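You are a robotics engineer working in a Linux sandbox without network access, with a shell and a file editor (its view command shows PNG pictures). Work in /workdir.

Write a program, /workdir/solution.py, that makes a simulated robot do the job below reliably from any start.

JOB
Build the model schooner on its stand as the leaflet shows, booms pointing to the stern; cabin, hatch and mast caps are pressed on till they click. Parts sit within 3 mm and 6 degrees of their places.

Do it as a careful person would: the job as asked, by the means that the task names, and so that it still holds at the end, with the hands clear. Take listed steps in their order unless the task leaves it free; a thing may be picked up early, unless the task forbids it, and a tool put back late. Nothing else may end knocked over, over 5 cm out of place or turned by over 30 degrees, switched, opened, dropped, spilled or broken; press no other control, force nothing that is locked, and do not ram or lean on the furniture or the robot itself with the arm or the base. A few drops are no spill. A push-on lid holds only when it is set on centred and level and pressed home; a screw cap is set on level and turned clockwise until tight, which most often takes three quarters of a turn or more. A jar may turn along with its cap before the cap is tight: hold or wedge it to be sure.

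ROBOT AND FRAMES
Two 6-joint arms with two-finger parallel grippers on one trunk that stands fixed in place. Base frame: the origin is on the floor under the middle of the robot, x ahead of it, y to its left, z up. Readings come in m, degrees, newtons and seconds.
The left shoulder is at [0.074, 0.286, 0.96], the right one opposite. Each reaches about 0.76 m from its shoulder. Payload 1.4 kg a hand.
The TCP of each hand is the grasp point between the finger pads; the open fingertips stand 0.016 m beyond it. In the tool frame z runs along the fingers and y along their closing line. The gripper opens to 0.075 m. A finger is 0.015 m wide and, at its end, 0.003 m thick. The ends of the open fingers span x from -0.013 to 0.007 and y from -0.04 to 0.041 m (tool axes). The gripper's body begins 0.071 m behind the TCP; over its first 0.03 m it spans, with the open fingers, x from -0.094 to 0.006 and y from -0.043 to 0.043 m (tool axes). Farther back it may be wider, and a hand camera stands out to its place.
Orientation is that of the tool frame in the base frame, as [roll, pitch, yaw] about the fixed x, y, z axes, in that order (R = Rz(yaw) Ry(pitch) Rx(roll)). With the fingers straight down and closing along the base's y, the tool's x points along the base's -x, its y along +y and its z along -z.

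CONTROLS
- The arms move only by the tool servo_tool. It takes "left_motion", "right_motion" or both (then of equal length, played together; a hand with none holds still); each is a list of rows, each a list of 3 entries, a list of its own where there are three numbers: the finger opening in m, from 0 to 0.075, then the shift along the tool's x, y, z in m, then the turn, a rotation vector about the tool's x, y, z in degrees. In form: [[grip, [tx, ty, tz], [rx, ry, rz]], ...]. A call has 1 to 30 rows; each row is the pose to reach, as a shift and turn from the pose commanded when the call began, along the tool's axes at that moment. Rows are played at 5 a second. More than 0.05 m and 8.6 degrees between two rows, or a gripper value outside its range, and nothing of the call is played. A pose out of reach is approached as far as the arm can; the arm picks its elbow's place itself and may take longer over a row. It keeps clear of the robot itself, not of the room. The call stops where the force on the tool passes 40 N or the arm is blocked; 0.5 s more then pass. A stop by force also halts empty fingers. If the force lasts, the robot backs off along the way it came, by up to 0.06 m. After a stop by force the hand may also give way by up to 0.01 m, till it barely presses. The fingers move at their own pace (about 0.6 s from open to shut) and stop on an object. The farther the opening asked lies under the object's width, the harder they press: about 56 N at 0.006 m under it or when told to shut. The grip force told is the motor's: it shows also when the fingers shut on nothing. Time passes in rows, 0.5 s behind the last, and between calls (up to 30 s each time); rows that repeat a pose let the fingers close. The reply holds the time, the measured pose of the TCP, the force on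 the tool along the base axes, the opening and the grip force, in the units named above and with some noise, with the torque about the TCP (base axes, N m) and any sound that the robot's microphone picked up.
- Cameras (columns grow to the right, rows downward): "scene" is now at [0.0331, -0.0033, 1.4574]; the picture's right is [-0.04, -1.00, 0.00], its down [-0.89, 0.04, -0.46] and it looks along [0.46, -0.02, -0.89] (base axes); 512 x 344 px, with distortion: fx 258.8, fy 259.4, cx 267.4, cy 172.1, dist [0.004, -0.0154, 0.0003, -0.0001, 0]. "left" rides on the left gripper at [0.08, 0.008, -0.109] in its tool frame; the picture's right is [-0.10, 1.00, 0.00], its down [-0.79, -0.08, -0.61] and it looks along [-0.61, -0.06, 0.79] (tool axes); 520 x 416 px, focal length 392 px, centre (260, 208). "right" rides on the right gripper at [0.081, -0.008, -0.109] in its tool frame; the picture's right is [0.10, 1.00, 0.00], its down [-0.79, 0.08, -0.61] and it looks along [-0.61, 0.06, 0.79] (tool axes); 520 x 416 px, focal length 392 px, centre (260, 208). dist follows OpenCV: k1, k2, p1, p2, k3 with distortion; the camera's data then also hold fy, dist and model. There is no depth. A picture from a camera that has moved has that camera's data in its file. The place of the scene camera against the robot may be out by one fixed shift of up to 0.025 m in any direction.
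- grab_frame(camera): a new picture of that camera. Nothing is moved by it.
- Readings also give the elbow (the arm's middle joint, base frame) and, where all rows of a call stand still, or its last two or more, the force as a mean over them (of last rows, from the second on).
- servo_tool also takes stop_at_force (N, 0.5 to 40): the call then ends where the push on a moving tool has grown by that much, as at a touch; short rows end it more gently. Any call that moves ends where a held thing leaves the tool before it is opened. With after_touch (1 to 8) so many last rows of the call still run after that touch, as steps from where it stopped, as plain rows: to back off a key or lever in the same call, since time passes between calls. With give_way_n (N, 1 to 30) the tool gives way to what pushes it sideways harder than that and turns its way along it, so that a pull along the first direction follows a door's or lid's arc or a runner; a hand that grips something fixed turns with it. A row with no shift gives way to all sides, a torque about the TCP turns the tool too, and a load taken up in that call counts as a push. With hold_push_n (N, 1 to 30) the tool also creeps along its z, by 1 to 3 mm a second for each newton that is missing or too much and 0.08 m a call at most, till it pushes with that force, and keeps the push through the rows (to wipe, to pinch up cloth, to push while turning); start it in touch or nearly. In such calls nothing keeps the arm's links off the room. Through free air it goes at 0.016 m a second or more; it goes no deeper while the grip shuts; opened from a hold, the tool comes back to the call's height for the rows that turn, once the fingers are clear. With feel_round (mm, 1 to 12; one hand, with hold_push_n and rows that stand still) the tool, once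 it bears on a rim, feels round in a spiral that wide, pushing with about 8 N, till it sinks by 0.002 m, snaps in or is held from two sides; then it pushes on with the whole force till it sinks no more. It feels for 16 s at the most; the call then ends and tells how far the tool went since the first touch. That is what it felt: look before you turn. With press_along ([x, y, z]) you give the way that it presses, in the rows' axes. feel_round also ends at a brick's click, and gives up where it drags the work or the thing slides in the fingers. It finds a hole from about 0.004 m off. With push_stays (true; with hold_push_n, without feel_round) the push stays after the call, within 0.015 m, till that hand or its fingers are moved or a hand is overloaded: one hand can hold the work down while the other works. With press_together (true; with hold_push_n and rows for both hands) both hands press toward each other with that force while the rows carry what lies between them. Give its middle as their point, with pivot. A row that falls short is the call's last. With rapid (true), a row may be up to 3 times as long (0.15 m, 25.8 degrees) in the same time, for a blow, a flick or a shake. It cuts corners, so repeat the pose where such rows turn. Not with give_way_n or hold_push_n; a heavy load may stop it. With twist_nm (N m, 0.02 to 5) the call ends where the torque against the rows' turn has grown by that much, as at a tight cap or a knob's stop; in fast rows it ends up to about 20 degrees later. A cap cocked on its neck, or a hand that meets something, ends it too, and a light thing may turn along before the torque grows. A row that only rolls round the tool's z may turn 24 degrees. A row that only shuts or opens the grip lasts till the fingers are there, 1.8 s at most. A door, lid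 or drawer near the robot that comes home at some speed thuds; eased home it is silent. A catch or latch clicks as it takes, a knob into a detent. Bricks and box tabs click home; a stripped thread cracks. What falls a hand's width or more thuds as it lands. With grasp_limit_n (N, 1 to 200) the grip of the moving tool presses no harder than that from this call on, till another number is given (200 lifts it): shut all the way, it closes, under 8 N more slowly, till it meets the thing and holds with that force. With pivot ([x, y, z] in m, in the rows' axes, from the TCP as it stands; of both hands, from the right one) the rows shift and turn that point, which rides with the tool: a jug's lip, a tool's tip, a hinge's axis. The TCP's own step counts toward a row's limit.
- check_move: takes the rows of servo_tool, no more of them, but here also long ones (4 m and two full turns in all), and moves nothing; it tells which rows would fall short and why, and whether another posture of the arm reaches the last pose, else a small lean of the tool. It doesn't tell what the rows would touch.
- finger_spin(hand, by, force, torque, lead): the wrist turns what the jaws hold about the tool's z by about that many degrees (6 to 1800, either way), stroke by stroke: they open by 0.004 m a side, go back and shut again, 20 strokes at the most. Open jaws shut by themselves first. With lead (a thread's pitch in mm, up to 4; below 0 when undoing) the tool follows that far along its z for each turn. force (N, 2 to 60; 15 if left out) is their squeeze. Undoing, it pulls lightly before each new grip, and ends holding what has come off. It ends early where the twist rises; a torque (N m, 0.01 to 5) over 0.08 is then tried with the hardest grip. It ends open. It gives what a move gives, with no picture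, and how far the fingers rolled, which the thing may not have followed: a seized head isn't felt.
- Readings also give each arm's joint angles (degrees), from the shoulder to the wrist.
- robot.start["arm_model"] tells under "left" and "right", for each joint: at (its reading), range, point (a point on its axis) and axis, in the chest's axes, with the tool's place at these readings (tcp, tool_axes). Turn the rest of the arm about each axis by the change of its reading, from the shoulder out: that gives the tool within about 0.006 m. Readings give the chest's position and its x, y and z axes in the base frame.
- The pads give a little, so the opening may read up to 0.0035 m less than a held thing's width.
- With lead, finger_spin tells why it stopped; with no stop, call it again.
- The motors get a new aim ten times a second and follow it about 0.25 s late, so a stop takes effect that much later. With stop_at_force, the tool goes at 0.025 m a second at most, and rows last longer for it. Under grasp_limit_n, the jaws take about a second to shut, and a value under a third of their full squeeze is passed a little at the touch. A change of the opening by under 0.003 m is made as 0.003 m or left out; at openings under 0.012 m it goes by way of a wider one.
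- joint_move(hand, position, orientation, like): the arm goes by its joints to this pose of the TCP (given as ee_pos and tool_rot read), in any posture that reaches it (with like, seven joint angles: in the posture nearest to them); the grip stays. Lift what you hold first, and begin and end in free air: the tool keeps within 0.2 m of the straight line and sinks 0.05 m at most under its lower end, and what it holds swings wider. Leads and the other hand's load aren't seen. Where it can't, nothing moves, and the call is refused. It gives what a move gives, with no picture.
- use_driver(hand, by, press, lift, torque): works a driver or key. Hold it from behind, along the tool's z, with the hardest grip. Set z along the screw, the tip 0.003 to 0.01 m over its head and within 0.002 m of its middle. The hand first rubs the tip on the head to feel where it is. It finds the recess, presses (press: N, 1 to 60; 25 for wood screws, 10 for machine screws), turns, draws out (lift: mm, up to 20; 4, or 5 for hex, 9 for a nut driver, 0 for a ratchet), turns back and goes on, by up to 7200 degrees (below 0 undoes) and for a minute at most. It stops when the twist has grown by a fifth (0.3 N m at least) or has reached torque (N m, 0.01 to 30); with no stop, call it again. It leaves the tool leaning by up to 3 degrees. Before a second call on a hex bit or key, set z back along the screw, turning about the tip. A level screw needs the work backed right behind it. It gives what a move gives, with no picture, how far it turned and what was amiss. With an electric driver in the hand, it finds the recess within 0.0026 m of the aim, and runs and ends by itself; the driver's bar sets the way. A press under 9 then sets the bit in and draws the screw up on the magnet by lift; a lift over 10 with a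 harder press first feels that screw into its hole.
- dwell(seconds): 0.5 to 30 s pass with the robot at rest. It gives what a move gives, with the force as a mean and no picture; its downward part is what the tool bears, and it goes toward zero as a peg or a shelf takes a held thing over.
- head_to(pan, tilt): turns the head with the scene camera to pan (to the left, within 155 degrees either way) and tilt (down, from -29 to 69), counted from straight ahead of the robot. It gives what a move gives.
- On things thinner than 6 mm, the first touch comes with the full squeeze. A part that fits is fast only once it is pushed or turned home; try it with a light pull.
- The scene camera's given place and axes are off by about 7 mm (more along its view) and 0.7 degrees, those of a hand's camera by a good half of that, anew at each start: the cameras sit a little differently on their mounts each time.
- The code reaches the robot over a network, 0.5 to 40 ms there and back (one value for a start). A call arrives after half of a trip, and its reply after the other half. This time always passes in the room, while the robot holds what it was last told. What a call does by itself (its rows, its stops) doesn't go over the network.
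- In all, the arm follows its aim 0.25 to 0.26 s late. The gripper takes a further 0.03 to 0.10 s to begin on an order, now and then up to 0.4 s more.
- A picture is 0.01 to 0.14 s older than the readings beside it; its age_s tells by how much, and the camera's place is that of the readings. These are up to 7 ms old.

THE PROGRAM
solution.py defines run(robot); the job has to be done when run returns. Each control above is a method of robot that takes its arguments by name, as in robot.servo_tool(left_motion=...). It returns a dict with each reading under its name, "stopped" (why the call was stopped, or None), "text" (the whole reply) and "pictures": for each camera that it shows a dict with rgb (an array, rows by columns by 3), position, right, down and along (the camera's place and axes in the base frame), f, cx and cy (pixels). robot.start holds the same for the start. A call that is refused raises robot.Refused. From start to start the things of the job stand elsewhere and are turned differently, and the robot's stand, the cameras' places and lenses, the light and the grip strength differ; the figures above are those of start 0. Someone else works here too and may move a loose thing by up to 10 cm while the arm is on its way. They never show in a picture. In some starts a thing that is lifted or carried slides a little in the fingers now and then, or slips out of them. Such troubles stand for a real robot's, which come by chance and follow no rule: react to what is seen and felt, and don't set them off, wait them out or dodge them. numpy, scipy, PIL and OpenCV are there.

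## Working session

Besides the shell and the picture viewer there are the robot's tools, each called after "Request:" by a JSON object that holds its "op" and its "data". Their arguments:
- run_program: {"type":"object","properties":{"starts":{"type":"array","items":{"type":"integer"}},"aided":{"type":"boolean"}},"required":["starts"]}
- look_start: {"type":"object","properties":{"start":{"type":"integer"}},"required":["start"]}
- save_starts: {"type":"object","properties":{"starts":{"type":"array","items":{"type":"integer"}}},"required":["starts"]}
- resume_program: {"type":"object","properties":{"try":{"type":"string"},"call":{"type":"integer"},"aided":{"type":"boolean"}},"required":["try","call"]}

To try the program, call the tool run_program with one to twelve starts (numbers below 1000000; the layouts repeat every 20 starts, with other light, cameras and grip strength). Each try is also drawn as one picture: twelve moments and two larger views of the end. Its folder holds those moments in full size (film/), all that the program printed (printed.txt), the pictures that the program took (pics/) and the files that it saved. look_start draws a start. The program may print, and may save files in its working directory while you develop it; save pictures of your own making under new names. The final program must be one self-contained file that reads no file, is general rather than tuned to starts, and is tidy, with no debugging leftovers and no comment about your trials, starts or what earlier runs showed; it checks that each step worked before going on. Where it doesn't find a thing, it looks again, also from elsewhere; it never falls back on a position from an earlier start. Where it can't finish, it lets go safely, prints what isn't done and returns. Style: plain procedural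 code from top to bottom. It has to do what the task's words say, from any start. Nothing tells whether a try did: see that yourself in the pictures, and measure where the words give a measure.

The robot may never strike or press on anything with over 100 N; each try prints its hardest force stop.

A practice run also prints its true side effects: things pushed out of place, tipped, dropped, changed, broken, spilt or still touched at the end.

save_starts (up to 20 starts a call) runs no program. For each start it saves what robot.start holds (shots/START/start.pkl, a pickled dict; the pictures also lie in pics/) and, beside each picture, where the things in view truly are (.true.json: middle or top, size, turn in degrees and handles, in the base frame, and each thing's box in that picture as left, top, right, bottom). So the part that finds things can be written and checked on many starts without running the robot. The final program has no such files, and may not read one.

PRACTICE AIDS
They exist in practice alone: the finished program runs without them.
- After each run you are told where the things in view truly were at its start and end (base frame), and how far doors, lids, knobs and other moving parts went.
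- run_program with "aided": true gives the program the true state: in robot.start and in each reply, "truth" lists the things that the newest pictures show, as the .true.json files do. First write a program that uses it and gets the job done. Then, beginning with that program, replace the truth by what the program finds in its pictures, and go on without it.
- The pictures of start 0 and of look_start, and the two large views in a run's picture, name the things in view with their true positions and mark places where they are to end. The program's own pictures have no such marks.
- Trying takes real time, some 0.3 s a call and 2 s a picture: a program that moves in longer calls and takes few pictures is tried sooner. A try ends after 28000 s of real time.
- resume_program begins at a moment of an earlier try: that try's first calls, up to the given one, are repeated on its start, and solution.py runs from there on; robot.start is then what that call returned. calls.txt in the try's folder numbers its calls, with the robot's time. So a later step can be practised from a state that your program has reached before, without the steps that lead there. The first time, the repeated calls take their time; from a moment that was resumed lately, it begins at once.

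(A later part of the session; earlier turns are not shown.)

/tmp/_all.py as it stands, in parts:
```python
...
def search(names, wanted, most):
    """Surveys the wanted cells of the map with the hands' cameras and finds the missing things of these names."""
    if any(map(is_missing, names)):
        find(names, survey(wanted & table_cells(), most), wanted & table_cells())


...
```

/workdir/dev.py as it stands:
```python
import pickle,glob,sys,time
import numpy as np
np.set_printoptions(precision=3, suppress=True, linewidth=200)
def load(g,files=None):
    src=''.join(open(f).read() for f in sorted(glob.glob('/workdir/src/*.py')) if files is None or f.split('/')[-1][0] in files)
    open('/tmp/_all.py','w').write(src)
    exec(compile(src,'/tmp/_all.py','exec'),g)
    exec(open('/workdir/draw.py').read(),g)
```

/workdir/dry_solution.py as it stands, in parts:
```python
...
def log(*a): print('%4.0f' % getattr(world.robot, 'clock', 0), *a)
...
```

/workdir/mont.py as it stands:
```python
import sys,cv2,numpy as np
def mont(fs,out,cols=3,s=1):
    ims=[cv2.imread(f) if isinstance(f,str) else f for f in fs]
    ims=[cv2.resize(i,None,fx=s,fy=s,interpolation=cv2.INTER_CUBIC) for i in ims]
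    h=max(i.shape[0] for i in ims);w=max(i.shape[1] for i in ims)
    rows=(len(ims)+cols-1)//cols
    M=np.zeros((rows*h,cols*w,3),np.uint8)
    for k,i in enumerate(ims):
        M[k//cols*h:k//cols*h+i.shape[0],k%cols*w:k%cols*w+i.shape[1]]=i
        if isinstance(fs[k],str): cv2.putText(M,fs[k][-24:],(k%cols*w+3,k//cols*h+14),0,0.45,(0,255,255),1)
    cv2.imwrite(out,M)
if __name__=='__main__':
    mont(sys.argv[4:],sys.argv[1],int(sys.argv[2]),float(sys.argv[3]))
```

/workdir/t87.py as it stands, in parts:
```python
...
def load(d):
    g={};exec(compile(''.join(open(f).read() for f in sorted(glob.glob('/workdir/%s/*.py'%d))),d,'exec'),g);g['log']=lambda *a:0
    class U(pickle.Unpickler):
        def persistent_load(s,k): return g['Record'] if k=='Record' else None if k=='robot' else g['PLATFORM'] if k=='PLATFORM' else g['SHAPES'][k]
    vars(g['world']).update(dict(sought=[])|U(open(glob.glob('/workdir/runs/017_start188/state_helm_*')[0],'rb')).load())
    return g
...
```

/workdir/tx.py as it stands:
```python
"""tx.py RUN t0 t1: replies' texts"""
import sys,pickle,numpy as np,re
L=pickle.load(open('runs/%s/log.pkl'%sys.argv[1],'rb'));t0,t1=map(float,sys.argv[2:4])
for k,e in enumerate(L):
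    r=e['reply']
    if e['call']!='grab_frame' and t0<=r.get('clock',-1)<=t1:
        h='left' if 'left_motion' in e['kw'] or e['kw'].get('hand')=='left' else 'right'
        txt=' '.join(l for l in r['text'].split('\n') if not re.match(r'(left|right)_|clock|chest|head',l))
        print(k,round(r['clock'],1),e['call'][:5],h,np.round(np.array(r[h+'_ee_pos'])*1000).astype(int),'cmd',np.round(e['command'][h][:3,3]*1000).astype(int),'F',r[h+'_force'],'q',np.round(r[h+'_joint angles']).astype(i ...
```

View /workdir/v/a.png

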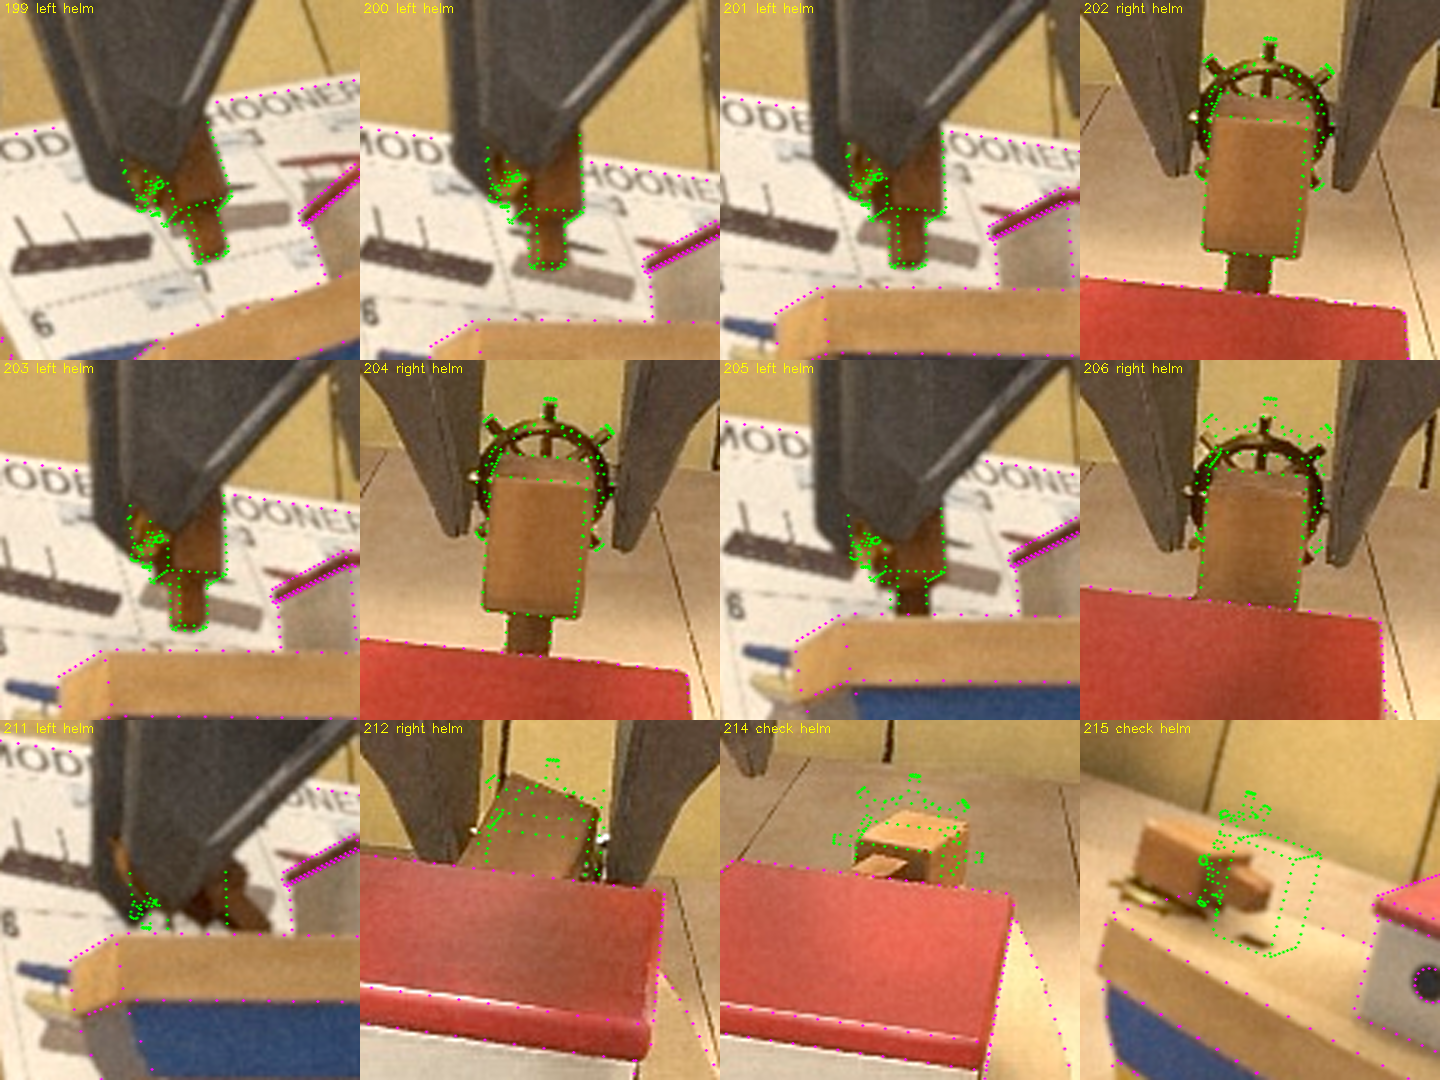

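```bash
cd /workdir && sed -n 912,1135p runs/020_start254/printed.txt | grep -v "survey\|run in\|TROUBLE" | cut -c1-150 | awk '{k=$0; sub(/^ *[0-9]+ /,"",k); if(k!=p && k!=q) print; q=p; p=k}'
```

```text
2421   inspect cask [371.7  68.8 747.5] #417 #418 cask 0.27/0.39/1 cask 0.18/0.39/-2
2435   inspect cask [373.7  51.  749. ] #419 #420 cask 0.19/0.48/1 cask 0.19/0.45/0
2454   inspect cask [347.4   6.9 747.5] #421 #422 cask 0.28/0.55/6 cask 0.22/0.48/2
2474   inspect cask [347.3   6.9 747.5] #423 #424 cask 0.22/0.49/3 cask 0.20/0.43/0
2482   inspect cask [331.1  16.2 745.4] #425 #426 cask 0.26/0.47/1 cask 0.18/0.46/1
2569   inspect cask [420.7 172.6 747.5] #441 #442 cask 0.20/0.46/1 cask 0.16/0.45/-1
2582   inspect cask [346.2   6.4 747.3] #443 #444 cask 0.13/0.43/-1 cask 0.20/0.40/-1
2600   inspect cask [419.7 169.6 747.6] #445 #446 cask 0.24/0.42/1 cask 0.16/0.40/-1
2611   inspect cask [421.4 172.3 747.5] #447 #448 cask 0.21/0.48/2 cask 0.19/0.45/1
2629   inspect cask [346.2   6.4 747.4] #449 #450 cask 0.27/0.48/3 cask 0.22/0.45/1
2629 THINGS missing ['cask'] off ('large ',) ('stand',) ('helm',) ('cask',)
2629   room cask 5.0 [] None
2629 snatch cask right [False False False] 23 [-39.3  -0.4 -50.7]
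2670   #451 hover cask BAD 0.10/0.07/10 s0 n11 bad jib bowspr deck stand mast yellow hatch blue p
2674   #452 hover cask unseen n11 bad jib bowspr deck large  stand mast yellow hatch blue p
2678   grip miss [-1.1 -1.1 -0.6]
2680   grip miss [-1.4 -1.9 -1.9]
2683   grip miss [ 0.8  0.2 -0.3]
2684   width 0.0 of 23.4 moved [-2.5 -0.3 -3.4]
Trouble: the fingers missed the cask
2696   slipped stand None 0.2 0.73 [ 0. -0. -0. -0.  0. -0.]
2696   #453 confirm stand 0.56/0.84/150 s15 n19 bad helm cask keel red pl
2702   #454 confirm helm unseen n17
2707   #455 confirm helm unseen n13
2746   inspect cask [395.8  11.8 845.1] #460 #461 cask 0.46/0.67/13 cask 0.45/0.65/8
2765   inspect cask [416.3 -26.6 763.4] #462 #463 cask 0.47/0.65/3 cask 0.21/0.46/1
2765 THINGS missing ['helm'] off ('large ',) ('stand',) ('cask',) ('cask',)
2803   inspect helm [449.6 167.8 845.8] #468 #469 helm 0.43/0.68/16 helm 0.36/0.57/10
2803 THINGS missing [] off ('large ',) ('stand',) ('cask',) ('cask',) ('helm',)
2803 cask right legs 1  value 7.6 width 13.7 tilt 39 to [ 358.  -314.1  764.3]
2834   slipped cask None 0.31 0.87 [ 4.  -1.  -0.   0.1 -0.1  0.2]
2834   #470 hover cask 0.61/0.87/46 s3 n9 bad jib stand hatch deck small  mast cask
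2836   slipped cask None 0.77 0.86 [-0.5  0.2  0.  -0.  -0.  -0.3]
2836   #471 hover cask 0.61/0.86/47 s3 n9 bad jib stand hatch deck cask
2839   grip miss [-0.3  0.5  0.2]
2840   width 11.8 of 13.7 moved [ 0.3 -0.5  0. ]
2842   #472 lifted cask 0.54/0.73/33 s5 n9 bad jib cask
2850   #473 over cask 0.72/0.78/32 s1 tray 0.62/0.96/114 s1 n16 bad cabin keel hatch small 
2860   #474 left cask 0.75/0.90/32 s3 tray 0.65/1.01/158 s1 n2
2860   seen [0.4 0.9 8. ]
2866   #475 left cask 0.64/0.81/33 s1 tray 0.53/0.87/163 s2 n2
2866   seen [0.3 0.8 8. ]
2871   slipped mast None 0.62 0.75 [ 0.2  0.1  0.  -0.7  2.7 -0.1]
2871   slipped small gaff None 0.5 0.84 [-0.  -0.  -0.   0.  -0.  -2.9]
2871   #476 left cask 0.65/0.77/31 s3 tray 0.53/0.88/163 s14 n2
2871   #477 right cask 0.67/0.73/32 s2 tray 0.61/0.94/100 s1 n16 bad keel cabin hatch
2871   seen [ 0.6 -0.3  6.7]
2875   peck 0 0 [ 0.3  0.2 -7.9]
2875   #478 left cask 0.62/0.75/20 s4 tray 0.54/0.89/150 s1 n2
2875   #479 right cask 0.48/0.46/21 s1 tray 0.66/0.95/78 s3 n16 bad hatch cabin
2875   seen [-0.3 -0.3 -7.7]
2877   down 0 [ 0.  -0.6  0.1]
2881   room cask inf [] None
Trouble: there is no way to move the cask
2881 SKIPPED helm
2881   room helm 4.5 [] None
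2881 snatch helm left [False False False] 33 [ 30.7   2.1 -59.2]
2926   #480 hover helm 0.33/0.53/47 s3 n5 bad large  stand
2929   #481 hover helm 0.42/0.64/39 s1 n5 bad large  stand
2932   grip miss [ 1.   0.2 -0.3]
2934   width 30.7 of 33.3 moved [-1.9 -0.5 -1.2]
2935 helm left legs 1  value 4.7 width 33.3 tilt 31 to [285.7 186.  747.9]
2935   hard way 0.005 108
2946   #482 over helm 0.43/0.69/60 s6 n1
2952   put [-0.6  2.3  1.5  0.5  0.1  0.1]
2955   #483 put down helm 0.49/0.77/62 s0 n2
Trouble: there is no way to move the helm
2970   slipped large gaff None 0.84 0.94 [-0.  -0.   0.4 -0.2 -0.3 -1.2]
2970   #484 confirm large  0.61/0.94/216 s1 n11
2992   inspect helm [285.2 188.7 747.5] #487 #488 helm 0.39/0.68/16 helm 0.33/0.56/10
2992 THINGS missing [] off ('large ',) ('stand',) ('cask',) ('cask',) ('helm',)
2992   room cask inf [] None
Trouble: there is no way to move the cask
2992 SKIPPED port cask
2992   room cask inf [] None
Trouble: there is no way to move the cask
2992 SKIPPED starboard cask
2992 adjust large gaff right [4.4 5.6]
3031   #489 hover large  unseen n7 bad jib
3033   #490 hover large  0.82/0.93/11 s0 n8 bad jib
3036   grip miss [ 0.3 -0.3  1.5]
3038   grip miss [-0.3  0.3  1.4]
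3041   grip miss [0.3 1.5 1.3]
3042   width 12.4 of 13.7 moved [0.9 0.6 0.1]
3046   down 0 [-0.9  0.5  0.6]
3047   down 1 [ 0.4 -0.1 -0.9]
3053   #491 check large  unseen mast unseen n6 bad jib
3062   #492 check large  0.56/0.88/203 s8 mast 0.83/1.07/32 s2 n9
3069   slipped mast None 0.43 0.88 [-0.1  0.1 -0.  -1.  -0.8 -0.1]
3069   #493 check large  0.61/0.92/182 s1 mast 0.59/0.72/6 s4 n17 bad blue p
3069   seat large gaff [ 0.1 -0.1  0.2 -0.5  0.   0.7]
3069 FITTED large gaff
3076   #494 ship deck 0.79/1.02/160 s4 n17
3081   #495 ship deck 0.71/0.93/143 s8 n17
3084   #496 check small  0.46/0.74/164 s3 mast 0.88/1.13/32 s2 n10
3093   #497 check small  0.62/0.95/167 s2 mast 0.78/0.93/16 s1 n14 bad yellow
3093   seat small gaff [-0.  -0.5  0.1 -1.  -0.2 -5.2]
3093   room cask inf [] None
Trouble: there is no way to move the cask
```

```bash
cd /workdir && export OMP_NUM_THREADS=1 OPENBLAS_NUM_THREADS=1; python shv.py 1 3 020_start254 404 406 408 409 412 413 453 462 463; sed -n 335,352p runs/020_start251/printed.txt | cut -c1-260; python tx.py 020_start254 2310 2370 | cut -c1-200
```

```text
 982   down 1 [-0.6  0.1  1.1]
 984   press 7 [-0.7 -0.9 -0.3] [-1.3, 0.0, 8.1]
 985   press 11 [-1.6 -0.7 -1.5] [-2.1, 0.7, 12.7]
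 986   heard snap
 986   press 15 [-3.6  0.2 -3.6] [1.6, -0.7, 11.8]
 992   #166 check hatch 0.54/0.86/73 s12 deck 0.63/0.93/79 s3 n7 bad yellow
 992   #167 check hatch 0.61/0.95/75 s5 deck 0.71/1.01/165 s1 n8 bad white 
 992   seat hatch [ 0.2  0.2  0.7  0.1 -0.1 -0.6]
 992 FITTED hatch
 992 helm left legs 2  value 13.4 width 10.8 tilt 11 to [539.4 361.5 748.6]
1003   #168 hover helm 0.44/0.70/67 s6 n2
1006   #169 hover helm 0.44/0.70/66 s2 n2
1010   grip miss [ 0.1 -0.1  0.1]
Trouble: the left arm was stopped: stopped in row 1 (left hand): the force on the tool passed its limit at 55 N (the readings are from after the stop); the commanded pose is now the measured one
1010 TROUBLE 
1010 helm left legs 2  value 11.7 width 10.8 tilt 11 to [259.4 436.  748.6]
1013   #170 hover helm BAD 0.17/0.36/67 s2 n2
1016   slipped helm None 0.38 0.69 [ 4.2 -1.3 -0.   0.2  0.   2.3]
1140 2310.3 servo right [376 -75 926] cmd [362 -18 895] F [-0.5, 1.0, 1.4] q [ 37  12   0 104  38  98  14] w 0.075 right joints allow a turn about the tool's z of: [100.0, -130.0]
1142 2343.8 servo right [ 396 -304 1243] cmd [375 -77 919] F [0.1, 1.1, -2.1] q [  0 -26   0  95  35  92  -1] w 0.075 right joints allow a turn about the tool's z of: [120.0, -120.0]
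1143 2350.6 servo left [ 330 -117  947] cmd [ 399  295 1250] F [0.5, -0.1, 2.2] q [ 63  21   0  98  16 102 -29] w 0.0298 left joints allow a turn about the tool's z of: [90.0, -150.0]
1144 2352.7 servo left [362 -75 794] cmd [ 329 -114  941] F [-2.0, 2.5, 1.5] q [ 59  41   0  99   9 110 -16] w 0.0298 left joints allow a turn about the tool's z of: [100.0, -140.0]
1146 2354.1 servo left [363 -75 795] cmd [366 -75 792] F [-0.5, 1.5, 0.5] q [ 59  41   0  99   8 110 -16] w 0.0 left joints allow a turn about the tool's z of: [100.0, -140.0]
1147 2356.4 servo left [377 -83 769] cmd [366 -75 792] F [0.5, 0.8, 0.9] q [ 58  46   0  96   6 108 -17] w 0.0 left joints allow a turn about the tool's z of: [100.0, -140.0]
1148 2358.8 servo left [377 -84 771] cmd [373 -82 762] F [0.0, 0.0, 2.1] q [ 58  46   0  96   7 108 -17] w 0.0 left joints allow a turn about the tool's z of: [100.0, -140.0]
1149 2360.5 servo left [375 -82 762] cmd [373 -82 763] F [-0.1, 0.9, 0.8] q [ 58  47   0  96   5 108 -17] w 0.0 left joints allow a turn about the tool's z of: [100.0, -140.0]
1150 2361.4 servo left [375 -82 761] cmd [373 -82 754] F [-0.4, -0.1, 3.4] q [ 58  47   0  96   5 108 -17] w 0.0 left joints allow a turn about the tool's z of: [100.0, -140.0]
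1151 2367.1 servo left [331 -16 772] cmd [372 -81 754] F [1.0, -4.5, -0.3] q [ 57  32   0 125 -13 106 -17] w 0.0 left joints allow a turn about the tool's z of: [100.0, -140.0]
1152 2369.1 servo left [316 -10 802] cmd [327   5 764] F [0.8, -2.0, -1.4] q [ 59  24   0 128  -8 107 -16] w 0.0 left joints allow a turn about the tool's z of: [100.0, -60.0]
```

View /workdir/v/a.png

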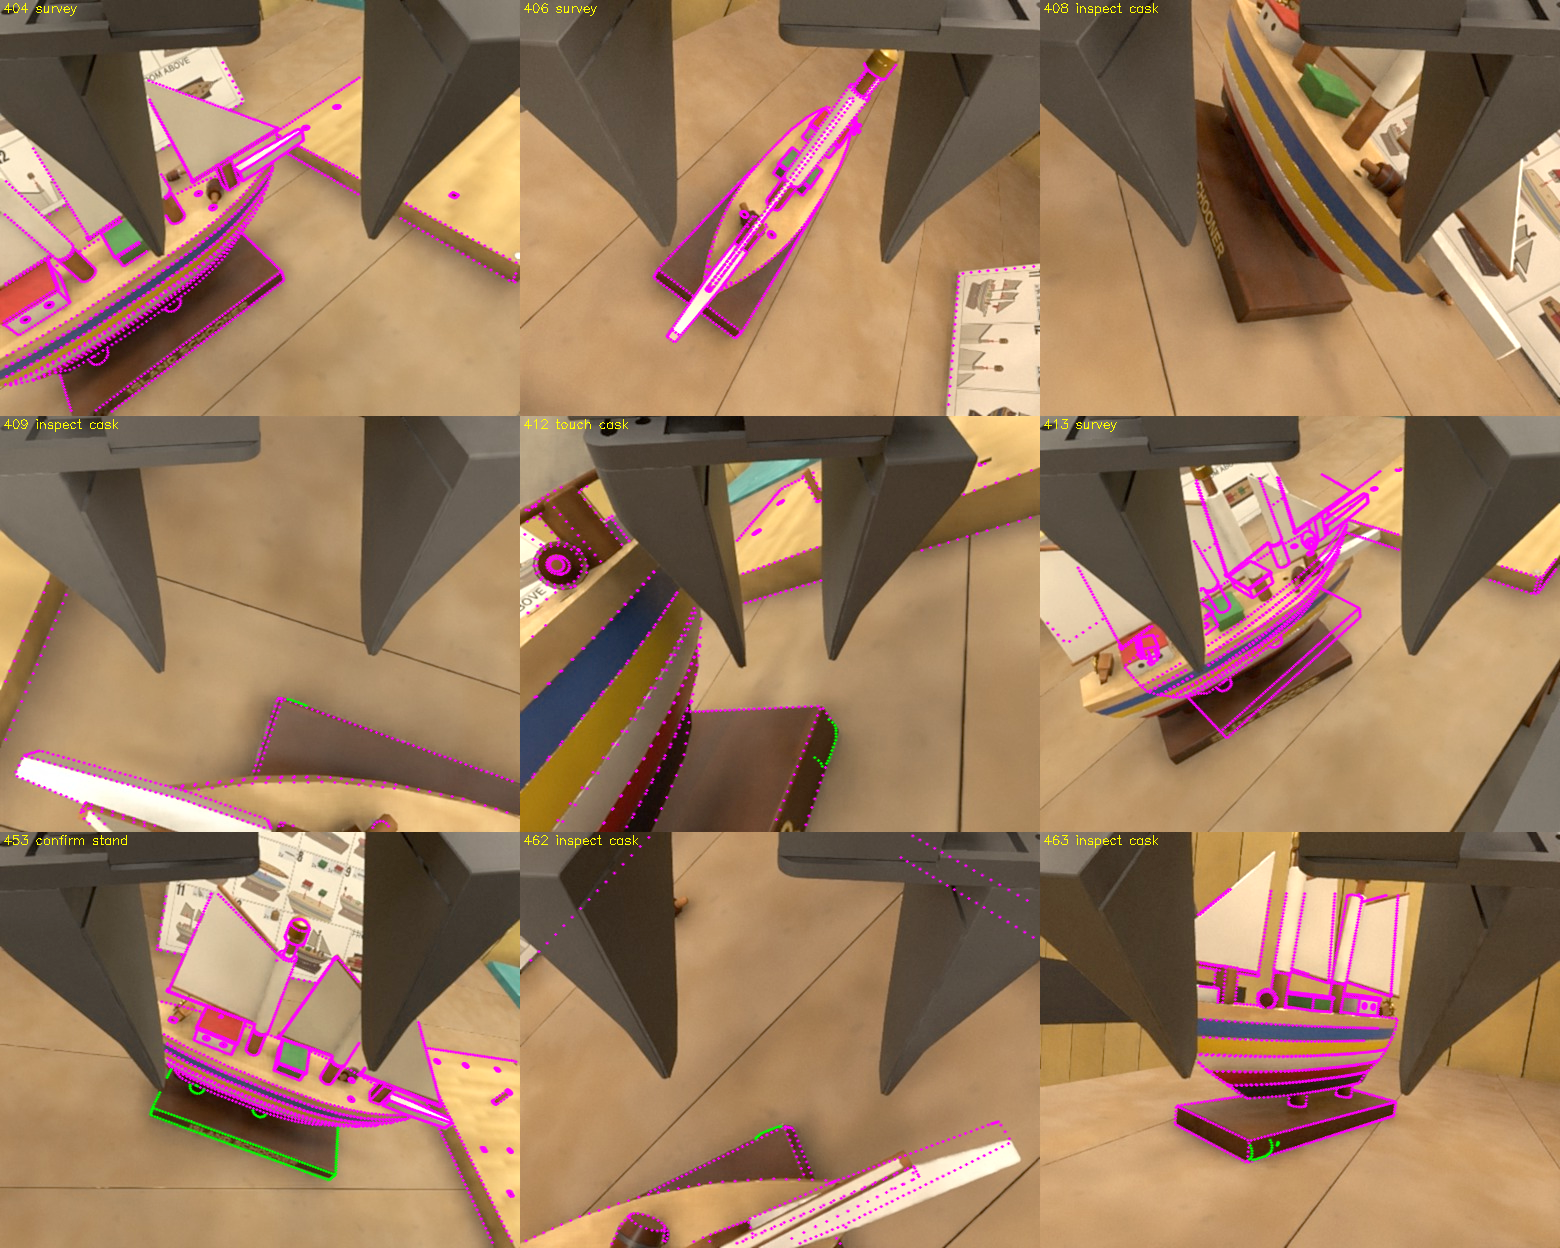

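```bash
cd /workdir && cat runs/01[89]_*/printed.txt runs/020_*/printed.txt | grep " inspect " | python -c "
import sys,re,collections
D=collections.defaultdict(list)
for l in sys.stdin:
    m=re.search(r'#\d+ ([a-z ]+) ([\d.]+)/([\d.]+)/(-?\d+)',l)
    if m and float(m[3])>0.52 and float(m[2])>0.28: D[m[1]].append(int(m[4]))
for k,v in D.items(): print(k,len(v),sorted(v)[:14],max(v))
"; cat src/e_world.py
```

```text
keel 15 [18, 26, 31, 33, 34, 42, 44, 49, 50, 53, 55, 57, 59, 60] 63
large gaff 32 [71, 79, 80, 81, 82, 85, 86, 87, 87, 87, 89, 90, 91, 95] 116
cabin 32 [24, 50, 56, 57, 62, 62, 63, 65, 65, 67, 70, 74, 75, 75] 92
hatch 34 [28, 32, 35, 37, 39, 40, 41, 41, 41, 44, 44, 45, 45, 45] 58
bowsprit 37 [29, 54, 60, 61, 63, 64, 68, 68, 76, 78, 78, 79, 79, 81] 97
cap 64 [5, 7, 24, 25, 25, 26, 26, 27, 27, 27, 27, 27, 27, 28] 33
cask 69 [3, 3, 10, 10, 10, 13, 13, 13, 14, 14, 14, 15, 16, 16] 30
helm 50 [9, 12, 13, 14, 14, 15, 15, 15, 16, 16, 16, 16, 17, 17] 27
red plank 2 [77, 101] 101
tray 2 [92, 96] 96
white plank 8 [42, 75, 80, 86, 97, 107, 113, 114] 114
yellow plank 2 [82, 107] 107
stand 3 [117, 139, 143] 143
jib 1 [102] 102
deck 4 [93, 94, 98, 135] 135
leaflet 1 [47] 47
blue plank 2 [113, 119] 119
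small gaff 1 [88] 88
# ---------------------------------------------------------------- what is known: one Kalman filter over all poses

world = Record()
ARM_ERRORS = np.array([[1.5, 1.5, 1.5, 4, 2.5, 2.5],  # joint offsets in degrees
                       [0.01, 0.05, 0.1, 0.8, 1.5, 2],  # flex in degrees per newton metre
                       [0.03, 0.03, 0.02, 0.03, 0.03, 0.03],  # backlash
                       [0.08, 0.08, 0.08, 0.14, 0.14, 0.14]]) * DEG  # a rest that drifts with the posture
USUAL_ERRORS = np.array([[0, 0, 0, -1, 0, 0], [0, 0.03, 0.03, 0.5, 0.9, 0.6], [-0.148, -0.055, -0.02, 0, -0.04, -0.035], [0] * 6]) * DEG
MOUNT_DOUBT = spread((3.5, 3.5, 7.5), 0.4)


def add_node(name, local, doubt, parent=None, **more):
    """A pose that rides on its parent's; the filter holds its error as a nudge along the parent's axes."""
    slots = len(world.covariance) + np.arange(len(doubt))
    world.covariance = block_diag(world.covariance, doubt)
    world.nodes.append(Record(name=name, local=local, parent=parent, slots=slots, effect=np.eye(6), **more))
    return world.nodes[-1]


def pose_of(node):
    return ORIGIN if node is None else pose_of(node.parent) @ node.local


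def slopes_of(node, point):
    """How the filter's unknowns nudge the node about this point, along the base axes."""
    slopes = np.zeros((6, len(world.covariance)))
    while node is not None:
        above = pose_of(node.parent)
        slopes[:, node.slots] = lever(point - carry(above, node.local[:3, 3])) @ both(above[:3, :3]) @ node.effect
        node = node.parent
    return slopes


def doubt_between(node, reference, point):
    slopes = slopes_of(node, point) - slopes_of(reference, point)
    return slopes @ world.covariance @ slopes.T


def learn(node, reference, information, pull):
    """Takes in a measurement of the node against the reference: its information and its pull on the node."""
    point = pose_of(node)[:3, 3]
    slopes = slopes_of(node, point) - slopes_of(reference, point)
    shared = world.covariance @ slopes.T
    gain = shared @ np.linalg.inv(np.eye(6) + information @ slopes @ shared)
    change = gain @ pull
    world.covariance -= gain @ information @ shared.T
    world.covariance = (world.covariance + world.covariance.T) / 2
    for each in world.nodes:
        if each.name in HANDS:
            each.errors += change[each.slots].reshape(4, 6)
            update_arm(each)
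        else:
            each.local = nudged(each.local, change[each.slots])


def attach(node, parent):
    """From now on the node rides on this parent."""
    pose, above = pose_of(node), pose_of(parent)
    change = np.eye(len(world.covariance))
    change[node.slots] = both(above[:3, :3].T) @ (slopes_of(node, pose[:3, 3]) - slopes_of(parent, pose[:3, 3]))
    world.covariance = change @ world.covariance @ change.T
    node.parent, node.local = parent, inverse(above) @ pose


def loosen(node, doubt, about=None):
    """Allows for an unknown nudge of the node, given along the axes and about the origin of a pose."""
    about = pose_of(node) if about is None else about
    into = both(pose_of(node.parent)[:3, :3].T) @ lever(pose_of(node)[:3, 3] - about[:3, 3]) @ both(about[:3, :3])
    world.covariance[np.ix_(node.slots, node.slots)] += into @ doubt @ into.T


def shake(arm):
    """Allows for an arm being less well known than it seemed."""
    world.covariance[arm.slots[:6], arm.slots[:6]] += (0.25 * ARM_ERRORS[0]) ** 2


def reset(node, parent, local, doubt):
    world.covariance[node.slots, :] = world.covariance[:, node.slots] = 0
    world.covariance[np.ix_(node.slots, node.slots)] = doubt
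    node.parent, node.local = parent, local


def error_terms(arm, q):
    return np.array([np.ones(6), joint_effects(q)[1], np.where(arm.forward, 1, -1), np.ones(6)])


def update_arm(arm):
    """The true joint angles and tool pose that follow from the arm's reading."""
    arm.q = arm.reading + (arm.errors * arm.terms).sum(0)
    arm.local = link_poses(np.eye(4), arm.q)[6]


def note_reading(arm, tool):
    reading = joints_for(SHOULDERS[arm.name], tool)
    moved, arm.reading = norm(reading - arm.reading), reading
    kept, drift = np.exp(-moved / (30 * DEG)) * (0.95 if moved > 0.3 * DEG else 1), arm.slots[18:]
    arm.errors[3] *= kept
    world.covariance[drift, :] *= kept
    world.covariance[:, drift] *= kept
    world.covariance[drift, drift] += (1 - kept ** 2) * ARM_ERRORS[3] ** 2
    arm.terms = error_terms(arm, reading)
    update_arm(arm)
    arm.effect = np.tile(joint_effects(arm.q)[0], 4) * arm.terms.ravel()


def read_tool(reply, hand):
    return frame(reply[hand + "_ee_pos"], Rotation.from_euler("xyz", reply[hand + "_tool_rot"], degrees=True).as_matrix())


def note_reply(reply):
    for hand, arm in world.arms.items():
        note_reading(arm, read_tool(reply, hand))
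        arm.width = reply[hand + "_width"]
    return reply


def begin(robot):
    vars(world).update(robot=robot, covariance=np.zeros((0, 0)), nodes=[], things=[], lost=[], arms={}, fitted={},
                       fixtures={"platform": PLATFORM}, reserved=[], tried=[], sought=[], head=None, failures=0, random=np.random.default_rng(1))
    for hand in HANDS:
        tool = read_tool(robot.start, hand)
        base = add_node("shoulder", shifted(SHOULDERS[hand], (-0.005, 0, 0.003)), spread(14, 0.15))
        arm = add_node(hand, np.eye(4), np.diag(ARM_ERRORS.ravel() ** 2), base, errors=USUAL_ERRORS.copy(),
                       reading=joints_for(SHOULDERS[hand], tool), command=tool, opening=OPEN, synced=False,
                       forward=np.ones(6, bool), trim=np.zeros(6), trims=0)
        axes = both(camera_mount(hand)[:3, :3])
        arm.camera = add_node("camera", camera_mount(hand), axes @ MOUNT_DOUBT @ axes.T, arm, casts=[],
                              given=inverse(tool) @ make_view(robot.start["pictures"][hand]).pose)
        world.arms[hand] = arm
    note_reply(robot.start)


def add_thing(name, local, doubt, parent=None, socket=None):
    """A thing of the kit; its socket is the hole or pin that it is in or on, and misses counts the views that lacked it."""
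    world.things.append(add_node(name, local, doubt, parent, shape=SHAPES[name], socket=socket, misses=0,
                                 confirmed=False, upset=False, clicked=False))
    return world.things[-1]


def forget(thing):
    world.lost.append(Record(name=thing.name, shape=thing.shape, local=pose_of(thing), parent=None))
    world.things = [other for other in world.things if not rides_on(other, thing)]
    world.fitted = {seat: part for seat, part in world.fitted.items() if part in world.things}


def named(name):
    return [thing for thing in world.things if thing.name == name]


def rides_on(node, other):
    return node is not None and (node is other or rides_on(node.parent, other))


def middle_of(thing):
    return carry(pose_of(thing), thing.shape.centre)


def arm_bodies(arm, q=None, opening=None):
    """An arm's bodies as (shape, pose) pairs: fingers, palm, motor, links and camera."""
    poses = link_poses(arm.parent.local, arm.q if q is None else q)
    return (gripper(poses[6], arm.width if opening is None else opening) + [(MOTOR, poses[6])]
            + [(shape, poses[link]) for link, shape in LINKS.items()] + [(CAMERA_STALK[arm.name], poses[6])])


def placed(things):
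    return [(thing.shape, pose_of(thing)) for thing in things]


def snapshot():
    return world.covariance.copy(), [(node, node.local, vars(node).get("errors", np.zeros(0)).copy()) for node in world.nodes]


def restore(saved):
    world.covariance = saved[0].copy()
    for node, local, errors in saved[1]:
        node.local = local
        if node.name in HANDS:
            node.errors = errors.copy()
            update_arm(node)


# ---------------------------------------------------------------- looking

def aim_view(view, without=()):
    """Gives the view its present pose and all that may block its sight."""
    view.pose = pose_of(view.camera)
    view.robot = [body for arm in world.arms.values() for body in arm_bodies(arm)[:3 if view.camera is arm.camera else None]]
    view.blockers = view.robot + placed(thing for thing in world.things if thing not in without)
    return view


def balance(view):
    """Takes the camera's colour cast out of a view; it is learnt from the bare table."""
    places = box(np.linspace(0.25, 0.6, 15), np.linspace(-0.45, 0.45, 40), [TABLE])
    pixels = project(view, places[in_sight(view, places)])
    if len(pixels) > 50 and len(view.camera.casts) < 7:
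        view.camera.casts.append(np.median(-np.diff(np.log(pixels_at(view.image, pixels[None])[0] + 12)), 0) - PALETTE["table"][:2])
    red, blue = np.median(view.camera.casts, 0).clip(-0.12, 0.12) if view.camera.casts else (0, 0)
    view.image = (view.image + 12) * np.exp(np.float32([-red, 0, blue])) - 12
    return view


def take_picture(arm):
    view = make_view(world.robot.grab_frame(camera=arm.name)["pictures"][arm.name])
    note_reading(arm, view.pose @ inverse(arm.camera.given))
    view.camera = arm.camera
    return balance(aim_view(view))


def scene_picture():
    view = make_view(world.robot.grab_frame(camera="scene")["pictures"]["scene"])
    world.head = view.camera = world.head or add_node("head", view.pose, spread(15, 0.8), casts=[])
    return balance(aim_view(view))


def fit_noise(view, shape, pose, edges):
    """The error that a fit can't know of; most of it is in the distance from the camera, the more so the narrower the outline."""
    middle, noise = carry(pose, shape.centre), spread(0.08, 0.2)
    outward = dots(edges.pixels, edges.normals)
    width = norm(outward - edges.normals @ np.linalg.lstsq(edges.normals, outward, rcond=None)[0]) / len(outward) ** 0.5
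    noise[:3, :3] += np.clip(0.3 / (width + 1), 0.006, 0.025) ** 2 * np.outer(middle - view.pose[:3, 3], middle - view.pose[:3, 3])
    return lever(pose[:3, 3] - middle) @ noise @ lever(pose[:3, 3] - middle).T


def evidence(fit, pose, noise, trust=1.0):
    """A fit's information and its pull on this pose, weakened by that noise."""
    damping = trust * np.linalg.inv(np.eye(6) + trust * fit.information @ noise)
    return damping @ fit.information, damping @ (fit.pull + fit.information @ step_between(pose, fit.pose))


def slid(view, pose, shape, pixels):
    """The pose shifted by that many pixels in the picture."""
    distance = (carry(pose, shape.centre) - view.pose[:3, 3]) @ view.pose[:3, 2]
    return shifted(pose, view.pose[:3, :2] @ pixels * distance / view.focal)


def search_starts(view, shape, pose, root, edges, moves, reach):
    """Poses to start a fit from: stepped along the doubt that changes the outline most, then slid to suit the picture."""
    shifts = np.linalg.lstsq(edges.normals, moves, rcond=0.05)[0]
    _, sizes, modes = np.linalg.svd((moves - edges.normals @ shifts) / len(moves) ** 0.5, full_matrices=False)
    pixels = np.dstack(np.meshgrid(*[np.arange(-reach, reach + 1)] * 2))
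    unlikely = dots(pixels @ np.linalg.inv(shifts @ shifts.T + 4 * np.eye(2)), pixels)
    count, found = min(int(sizes[0]), 7), []
    for amount in np.arange(-count, count + 1) * 2.5 / max(count, 1):
        turned = nudged(pose, root @ modes[0] * amount)
        turned = slid(view, turned, shape, -shifts @ modes[0] * amount)
        scores = shift_scores(view, visible_edges(shape, turned, view), reach) - 0.004 * (unlikely + amount ** 2)
        found.append((scores.max(), amount, slid(view, turned, shape, peak_of(scores) - reach)))
    return [start for _, _, start in sorted(found, reverse=True)[:3]]


def measure(view, thing):
    """Fits a thing where it is expected. Returns the fit, or None where too little of it is in sight."""
    aim_view(view, [thing])
    shape, pose = thing.shape, pose_of(thing)
    edges = visible_edges(shape, pose, view)
    if edges.weights.sum() < 10:
        return None
    noise = fit_noise(view, shape, pose, edges)
    doubt = doubt_between(thing, view.camera, pose[:3, 3]) + noise
    root = np.linalg.cholesky(doubt)
    moves = edge_slopes(view, pose, shape.points[edges.index], edges.normals) @ root
    reach = int(min(3 * lengths(moves).max() + 2, 80))
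    starts = [pose] + (search_starts(view, shape, pose, root, edges, moves, reach) if reach > 7 else [])
    fits = [rate(fit_shape(shape, pose, view, doubt, (min(reach, 6), 3, 2) if reach > 3 else (3, 2), start), shape, view) for start in starts]
    for fit in fits:
        fit.surprise = norm(np.linalg.solve(root, step_between(pose, fit.pose))) ** 2
    fit = max(fits, key=lambda fit: fit.score - 0.004 * fit.surprise)
    fit.good = fit.surprise < 40 and fit.support > 0.22 and fit.score > np.interp(reach, (5, 25), (0.4, 0.6 + 4 / (fit.count + 10)))
    if fit.good:
        learn(thing, view.camera, *evidence(fit, pose, noise, 0.3))
    return fit


def measure_all(view, things):
    """Measures these things, the plainest first. An unsure camera tries several to begin with and keeps the best outcome."""
    amounts = {thing: visible_edges(thing.shape, pose_of(thing), aim_view(view, [thing])).weights.sum() for thing in things}
    order = [thing for thing in sorted(amounts, key=amounts.get, reverse=True) if amounts[thing] >= 10]
    unsure = [thing for thing in order if np.trace(doubt_between(thing, view.camera, middle_of(thing))[:3, :3]) > 0.008 ** 2]
    before, outcomes = snapshot(), []
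    for first in unsure[:4] or order[:1]:
        restore(before)
        fits = {thing: measure(view, thing) for thing in sorted(order, key=lambda thing: thing is not first)}
        fits = {thing: fit for thing, fit in fits.items() if fit}
        outcomes.append((sum(fit.score * fit.count for fit in fits.values() if fit.good), len(outcomes), fits, snapshot()))
    _, _, fits, after = max(outcomes, default=(0, 0, {}, before))
    restore(after)
    return fits


def mean_score(fits):
    scores = [fit.count * (fit.score if fit.good else min(fit.score, 0.5)) for fit in fits.values()]
    return sum(scores) / max(1, sum(fit.count for fit in fits.values()))


def measure_or_allow(view, things, mishaps):
    """Measures these things, and again with each mishap allowed for if they don't suit the view well.

    A mishap is a slip, an arm that is off, or both, and the gain by which it has to suit the view better.
    Returns the fits, and whether a mishap is taken to have happened."""
    before = snapshot()
    fits, after, happened = measure_all(view, things), snapshot(), False
    for slip, arm, gain in mishaps:
        if fits and mean_score(fits) < 1.2 - 3 * gain:
            restore(before)
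            if slip:
                loosen(*slip)
            if arm:
                shake(arm)
            wider = measure_all(view, things)
            amount = sum(fit.count for fit in wider.values() if fit.good)
            if amount and mean_score(wider) > mean_score(fits) + gain * (1 + (30 if slip else 130) / amount):
                log("  slipped", slip and slip[0].name, arm and "ARM", round(mean_score(fits), 2), round(mean_score(wider), 2), step_between(dict((n, l) for n, l, _ in after[1])[things[0]], things[0].local) * (1000, 1000, 1000, 57, 57, 57))  #D
                fits, after, happened = wider, snapshot(), True
            restore(after)
    return fits, happened


def study(view, *slips):
    """Measures all that a view shows. An arm may be off, and each slip, (thing, doubt, about), may have happened."""
    groups = [[thing for thing in world.things if rides_on(thing, slip[0]) and not any(rides_on(thing, later[0]) for later in slips[k + 1:])]
              for k, slip in enumerate(slips)]
    steady = [thing for thing in world.things if thing.name != "leaflet" and not any(thing in group for group in groups)]
    view.fits, _ = measure_or_allow(view, steady, [(None, view.camera.parent, 0.22)])
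    for slip, group in zip(slips, groups):
        before, holder = pose_of(slip[0]), slip[0].parent
        mishaps = [(slip, None, 0.15 if holder is view.camera.parent and slip[0].name not in BIG else 0.05)]
        if holder is other_arm(view.camera.parent):
            mishaps.append((slip, holder, 0.15))
        fits, slipped = measure_or_allow(view, group, mishaps)
        view.fits |= fits
        if slipped and slip[0].name == "stand" and norm(step_between(before, pose_of(slip[0]))[:3]) > 2 * MM:
            shake(view.camera.parent)
    view.fields = {}
    for thing, fit in view.fits.items():
        thing.misses = 0 if fit.good else thing.misses + (fit.count > 20 and fit.score < 0.4)
    return aim_view(view)


def look(arm, *slips):
    return study(take_picture(arm), *slips)


def shows(view, thing):
    return thing in view.fits and bool(view.fits[thing].good)


def lacks(view, thing):
    return thing in view.fits and view.fits[thing].count > 20 and view.fits[thing].score < 0.3


def calibrate_mount(arm):
    """Finds the camera's place on its hand from the outline of the open fingers. Returns the view."""
    view, tool, fits = take_picture(arm), pose_of(arm), []
    view.blockers, into = [(PALM, tool)], lever(tool[:3, 3] - view.pose[:3, 3]) @ both(view.pose[:3, :3])
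    for distance in np.arange(-20, 21, 4) * MM:
        start = shifted(tool, view.pose[:3, 2] * distance)
        shift = peak_of(shift_scores(view, visible_edges(OPEN_FINGERS, start, view), 48)) - 48
        start = shifted(start, view.pose[:3, :2] @ shift * 0.13 / view.focal)
        fits.append(fit_shape(OPEN_FINGERS, tool, view, into @ MOUNT_DOUBT @ into.T, (10, 6, 3, 2, 2), start))
    fit = max(fits, key=lambda fit: fit.support)
    log("  mount", arm.name, round(fit.support, 2), step_between(tool, fit.pose)[:3] * 1000)  #D
    if fit.support > 0.56:
        learn(arm, arm.camera, *evidence(fit, tool, spread(0.25, 0.2)))
    return aim_view(view)
```

```bash
cd /workdir && python - <<'E'
import pickle
L=pickle.load(open('runs/020_start251/log.pkl','rb'))
for i,e in enumerate(L):
    r=e['reply']
    if 1006<r.get('clock',0)<1013 and 'text' in r: print(i,r['text'][:420].replace('\n',' | '),'\n  ',{k:r[k] for k in r if k.startswith('left_') and ('force' in k or 'width' in k or 'pos' in k)})
L=pickle.load(open('runs/020_start254/log.pkl','rb'))
print(L[817]['reply']['text'][:400]); print(L[821]['reply']['text'][:300])
E
grep -c "short row" runs/01[6-9]_*/printed.txt runs/020_*/printed.txt | grep -v ":0"; grep -h "short row" runs/01[6-9]_*/printed.txt runs/020_*/printed.txt | head -40;  grep -c "hard way" runs/019_*/printed.txt runs/020_*/printed.txt | tr '\n' ' ' | sed 's/runs\///g; s/\/printed.txt//g'; grep -B3 "didn't get where" runs/01[6-9]_*/printed.txt runs/020_start259/printed.txt | cut -c1-170
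```

```text
467 clock: 1008.1 | left_ee_pos: [0.2742, 0.2563, 0.769] | left_tool_rot: [-177.5, -11.6, -175.0] | left_force: [0.3, 0.3, 0.6] | left_wrist_torque: [0.0, 0.0, -0.03] | left_width: 0.0349 | left_grasp_force: 0.0 | left_joint angles: [5.9, 28.7, 0.0, 126.1, 36.1, 85.4, 10.7] | left_elbow: [0.2059, 0.285, 1.192] | right_ee_pos: [0.3973, -0.3092, 1.2411] | right_tool_rot: [-176.4, 76.2, -179.4] | right_force: [0.0, 0.0, 1.3] | right_wrist_torque:  
   {'left_ee_pos': [0.2742, 0.2563, 0.769], 'left_force': [0.3, 0.3, 0.6], 'left_width': 0.0349, 'left_grasp_force': 0.0}
468 clock: 1009.7 | left_ee_pos: [0.2728, 0.2555, 0.7595] | left_tool_rot: [-177.5, -11.6, -175.0] | left_force: [-0.1, 0.7, 1.1] | left_wrist_torque: [0.01, 0.01, 0.01] | left_width: 0.0349 | left_grasp_force: 0.2 | left_joint angles: [6.1, 30.3, 0.0, 126.7, 34.0, 85.4, 10.8] | left_elbow: [0.212, 0.2839, 1.1881] | right_ee_pos: [0.3973, -0.3092, 1.2411] | right_tool_rot: [-176.4, 76.2, -179.4] | right_force: [1.8, 0.2, 0.7] | right_wrist_torq 
   {'left_ee_pos': [0.2728, 0.2555, 0.7595], 'left_force': [-0.1, 0.7, 1.1], 'left_width': 0.0349, 'left_grasp_force': 0.2}
469 clock: 1010.5 | left_ee_pos: [0.2731, 0.2542, 0.7623] | left_tool_rot: [-176.8, -11.4, -174.8] | left_force: [-0.6, 0.0, 0.8] | left_mean force: [1.51, 0.16, 2.97] | left_wrist_torque: [0.0, 0.0, -0.03] | left_width: 0.0141 | left_grasp_force: 0.1 | left_joint angles: [5.9, 29.6, 0.0, 126.9, 34.2, 84.7, 10.9] | left_elbow: [0.209, 0.2851, 1.1899] | right_ee_pos: [0.3974, -0.3087, 1.2412] | right_tool_rot: [-176.3, 76.2, -179.2] | right_forc 
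   {'left_ee_pos': [0.2731, 0.2542, 0.7623], 'left_force': [-0.6, 0.0, 0.8], 'left_mean force': [1.51, 0.16, 2.97], 'left_width': 0.0141, 'left_grasp_force': 0.1}
470 clock: 1012.2 | left_ee_pos: [0.273, 0.2537, 0.7621] | left_tool_rot: [-176.8, -11.4, -174.8] | left_force: [0.7, 0.8, 1.1] | left_wrist_torque: [-0.01, 0.02, -0.03] | left_width: 0.0141 | left_grasp_force: 0.1 | left_joint angles: [6.0, 29.6, 0.0, 126.9, 34.1, 84.7, 11.0] | left_elbow: [0.2091, 0.284, 1.1901] | right_ee_pos: [0.3974, -0.3087, 1.2412] | right_tool_rot: [-176.3, 76.2, -179.2] | right_force: [-0.8, 0.0, -0.2] | right_wrist_to 
   {'left_ee_pos': [0.273, 0.2537, 0.7621], 'left_force': [0.7, 0.8, 1.1], 'left_width': 0.0141, 'left_grasp_force': 0.1}
clock: 1654.3
left_ee_pos: [0.0853, -0.0035, 1.137]
left_tool_rot: [-135.9, 19.3, -161.0]
left_force: [0.5, 0.3, -0.8]
left_wrist_torque: [-0.08, 0.01, -0.01]
left_width: 0.0747
left_grasp_force: 0.0
left_joint angles: [93.0, -21.6, 0.0, 98.0, 64.3, 118.7, 93.7]
left_elbow: [0.0641, 0.3769, 1.2052]
left hand out of reach, approached as far as the arm can: row 25 (row 25: the arm would meet the rob
clock: 1659.4
left_ee_pos: [0.0996, 0.0039, 1.0832]
left_tool_rot: [-140.9, 27.7, -160.9]
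left_force: [0.5, 0.7, -1.2]
left_wrist_torque: [-0.05, -0.03, 0.0]
left_width: 0.0747
left_grasp_force: 0.0
left_joint angles: [94.0, -21.4, 0.0, 107.9, 60.9, 125.4, 92.4]
left_elbow: [0.065, 0.3759, 1.2061]
l
runs/017_start181/printed.txt:1
runs/017_start198/printed.txt:1
runs/018_start207/printed.txt:2
runs/018_start219/printed.txt:3
runs/020_start247/printed.txt:1
runs/020_start254/printed.txt:4
runs/020_start259/printed.txt:1
 186   short row [-81.9   0.9  22.   68.6  19.  -85.1]
1028   short row [ 66.5 -19.4  14.3  30.7 -14.3  18.9]
 484   short row [-70.   61.9 -38.   55.7  -3.7  14.9]
1450   short row [-83.4 -21.5   7.4  44.9  17.3 -71.1]
 622   short row [ 81.5 -13.3  33.7  37.  -22.4  80.1]
 623   short row [ 81.5 -13.7  33.8  36.8 -22.3  80.1]
 624   short row [ 81.8 -13.7  33.7  37.  -22.3  80.2]
 904   short row [-65.2  71.2 -48.2  44.  -38.1   7.1]
1654   short row [-93.4 -20.8   7.7  67.   31.2 -94.1]
1659   short row [-94.4 -20.5  17.7  63.6  37.9 -92.9]
1660   short row [-101.7  -20.2   22.3   68.7   42.   -98.6]
1665   short row [-97.1 -16.4   2.6  72.4  37.8 -91.8]
 648   short row [ 87.2 -21.   23.8  60.9 -36.4 107. ]
019_start220:5 019_start221:1 019_start223:0 019_start225:3 019_start226:1 019_start228:1 019_start229:1 019_start230:1 019_start233:0 019_start238:0 020_start241:0 020_start242:1 020_start244:2 020_start247:0 020_start251:0 020_start252:2 020_start254:5 020_start255:0 020_start256:0 020_start257:0 020_start259:1 runs/016_start165/printed.txt-1898   seat small gaff [ 0.4  0.1  1.9 -0.1  0.3  1.5] true [ 7.7 -5.3  3.4] yaw 0 tilt 5
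runs/016_start165/printed.txt-1898 FITTED small gaff
runs/016_start165/printed.txt-1898 jib right legs 1 value 4.3 width 2.2 tilt 16 to [484.1 -82.3 837.9]
runs/016_start165/printed.txt:Trouble: the right arm didn't get where it was sent
--
runs/017_start181/printed.txt- 164   inspect keel [ 211.3 -262.2  739.8] #22 #23 keel 0.14/0.46/-2 keel 0.12/0.42/-7
runs/017_start181/printed.txt- 179   inspect keel [756.   22.8 740.2] #24 #25 keel 0.26/0.42/1 keel 0.25/0.41/-0
runs/017_start181/printed.txt- 186   short row [-81.9   0.9  22.   68.6  19.  -85.1]
runs/017_start181/printed.txt:Trouble: the left arm didn't get where it was sent
--
runs/017_start186/printed.txt-1415   grip miss [0.4 0.8 0.7]
runs/017_start186/printed.txt-1417   width 49.6 of 52.7 moved [1.3 0.2 0.7]
runs/017_start186/printed.txt-1418   #189 lifted white  0.74/1.06/44 s1 n8 bad tray err [8 4 0]
runs/017_start186/printed.txt:Trouble: the right arm didn't get where it was sent
--
runs/017_start198/printed.txt-1021   #138 right blue p 0.81/1.15/162 s1 stand 0.71/0.89/94 s0 n7 err [12  5  0]
runs/017_start198/printed.txt-1021   seen [-0.7 -1.5  6.  -0.7 -1.5  6.4]
runs/017_start198/printed.txt-1028   short row [ 66.5 -19.4  14.3  30.7 -14.3  18.9]
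runs/017_start198/printed.txt:Trouble: the right arm didn't get where it was sent
--
runs/018_start207/printed.txt- 471 FITTED keel
runs/018_start207/printed.txt- 471 red plank left legs 1  value 7.4 width 36.5 tilt 11 to [416.1  78.4 779.3]
runs/018_start207/printed.txt- 484   short row [-70.   61.9 -38.   55.7  -3.7  14.9]
runs/018_start207/printed.txt:Trouble: the left arm didn't get where it was sent
--
runs/018_start207/printed.txt-1442   #240 left cask 0.74/0.88/26 s1 deck 0.79/1.07/99 s1 n20 err [-3 -5  0]
runs/018_start207/printed.txt-1442   seen [-0.   0.2  5.6]
runs/018_start207/printed.txt-1450   short row [-83.4 -21.5   7.4  44.9  17.3 -71.1]
runs/018_start207/printed.txt:Trouble: the left arm didn't get where it was sent
--
runs/018_start219/printed.txt- 622   short row [ 81.5 -13.3  33.7  37.  -22.4  80.1]
runs/018_start219/printed.txt- 623   short row [ 81.5 -13.7  33.8  36.8 -22.3  80.1]
runs/018_start219/printed.txt- 624   short row [ 81.8 -13.7  33.7  37.  -22.3  80.2]
runs/018_start219/printed.txt:Trouble: the right arm didn't get where it was sent
--
runs/020_start259/printed.txt- 636   #109 right yellow 0.66/0.97/72 s0 stand 0.82/1.02/134 s1 n8
runs/020_start259/printed.txt- 636   seen [ 0.1 -1.2  8.2  0.1 -0.9  8.3]
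runs/020_start259/printed.txt- 648   short row [ 87.2 -21.   23.8  60.9 -36.4 107. ]
runs/020_start259/printed.txt:Trouble: the right arm didn't get where it was sent
```

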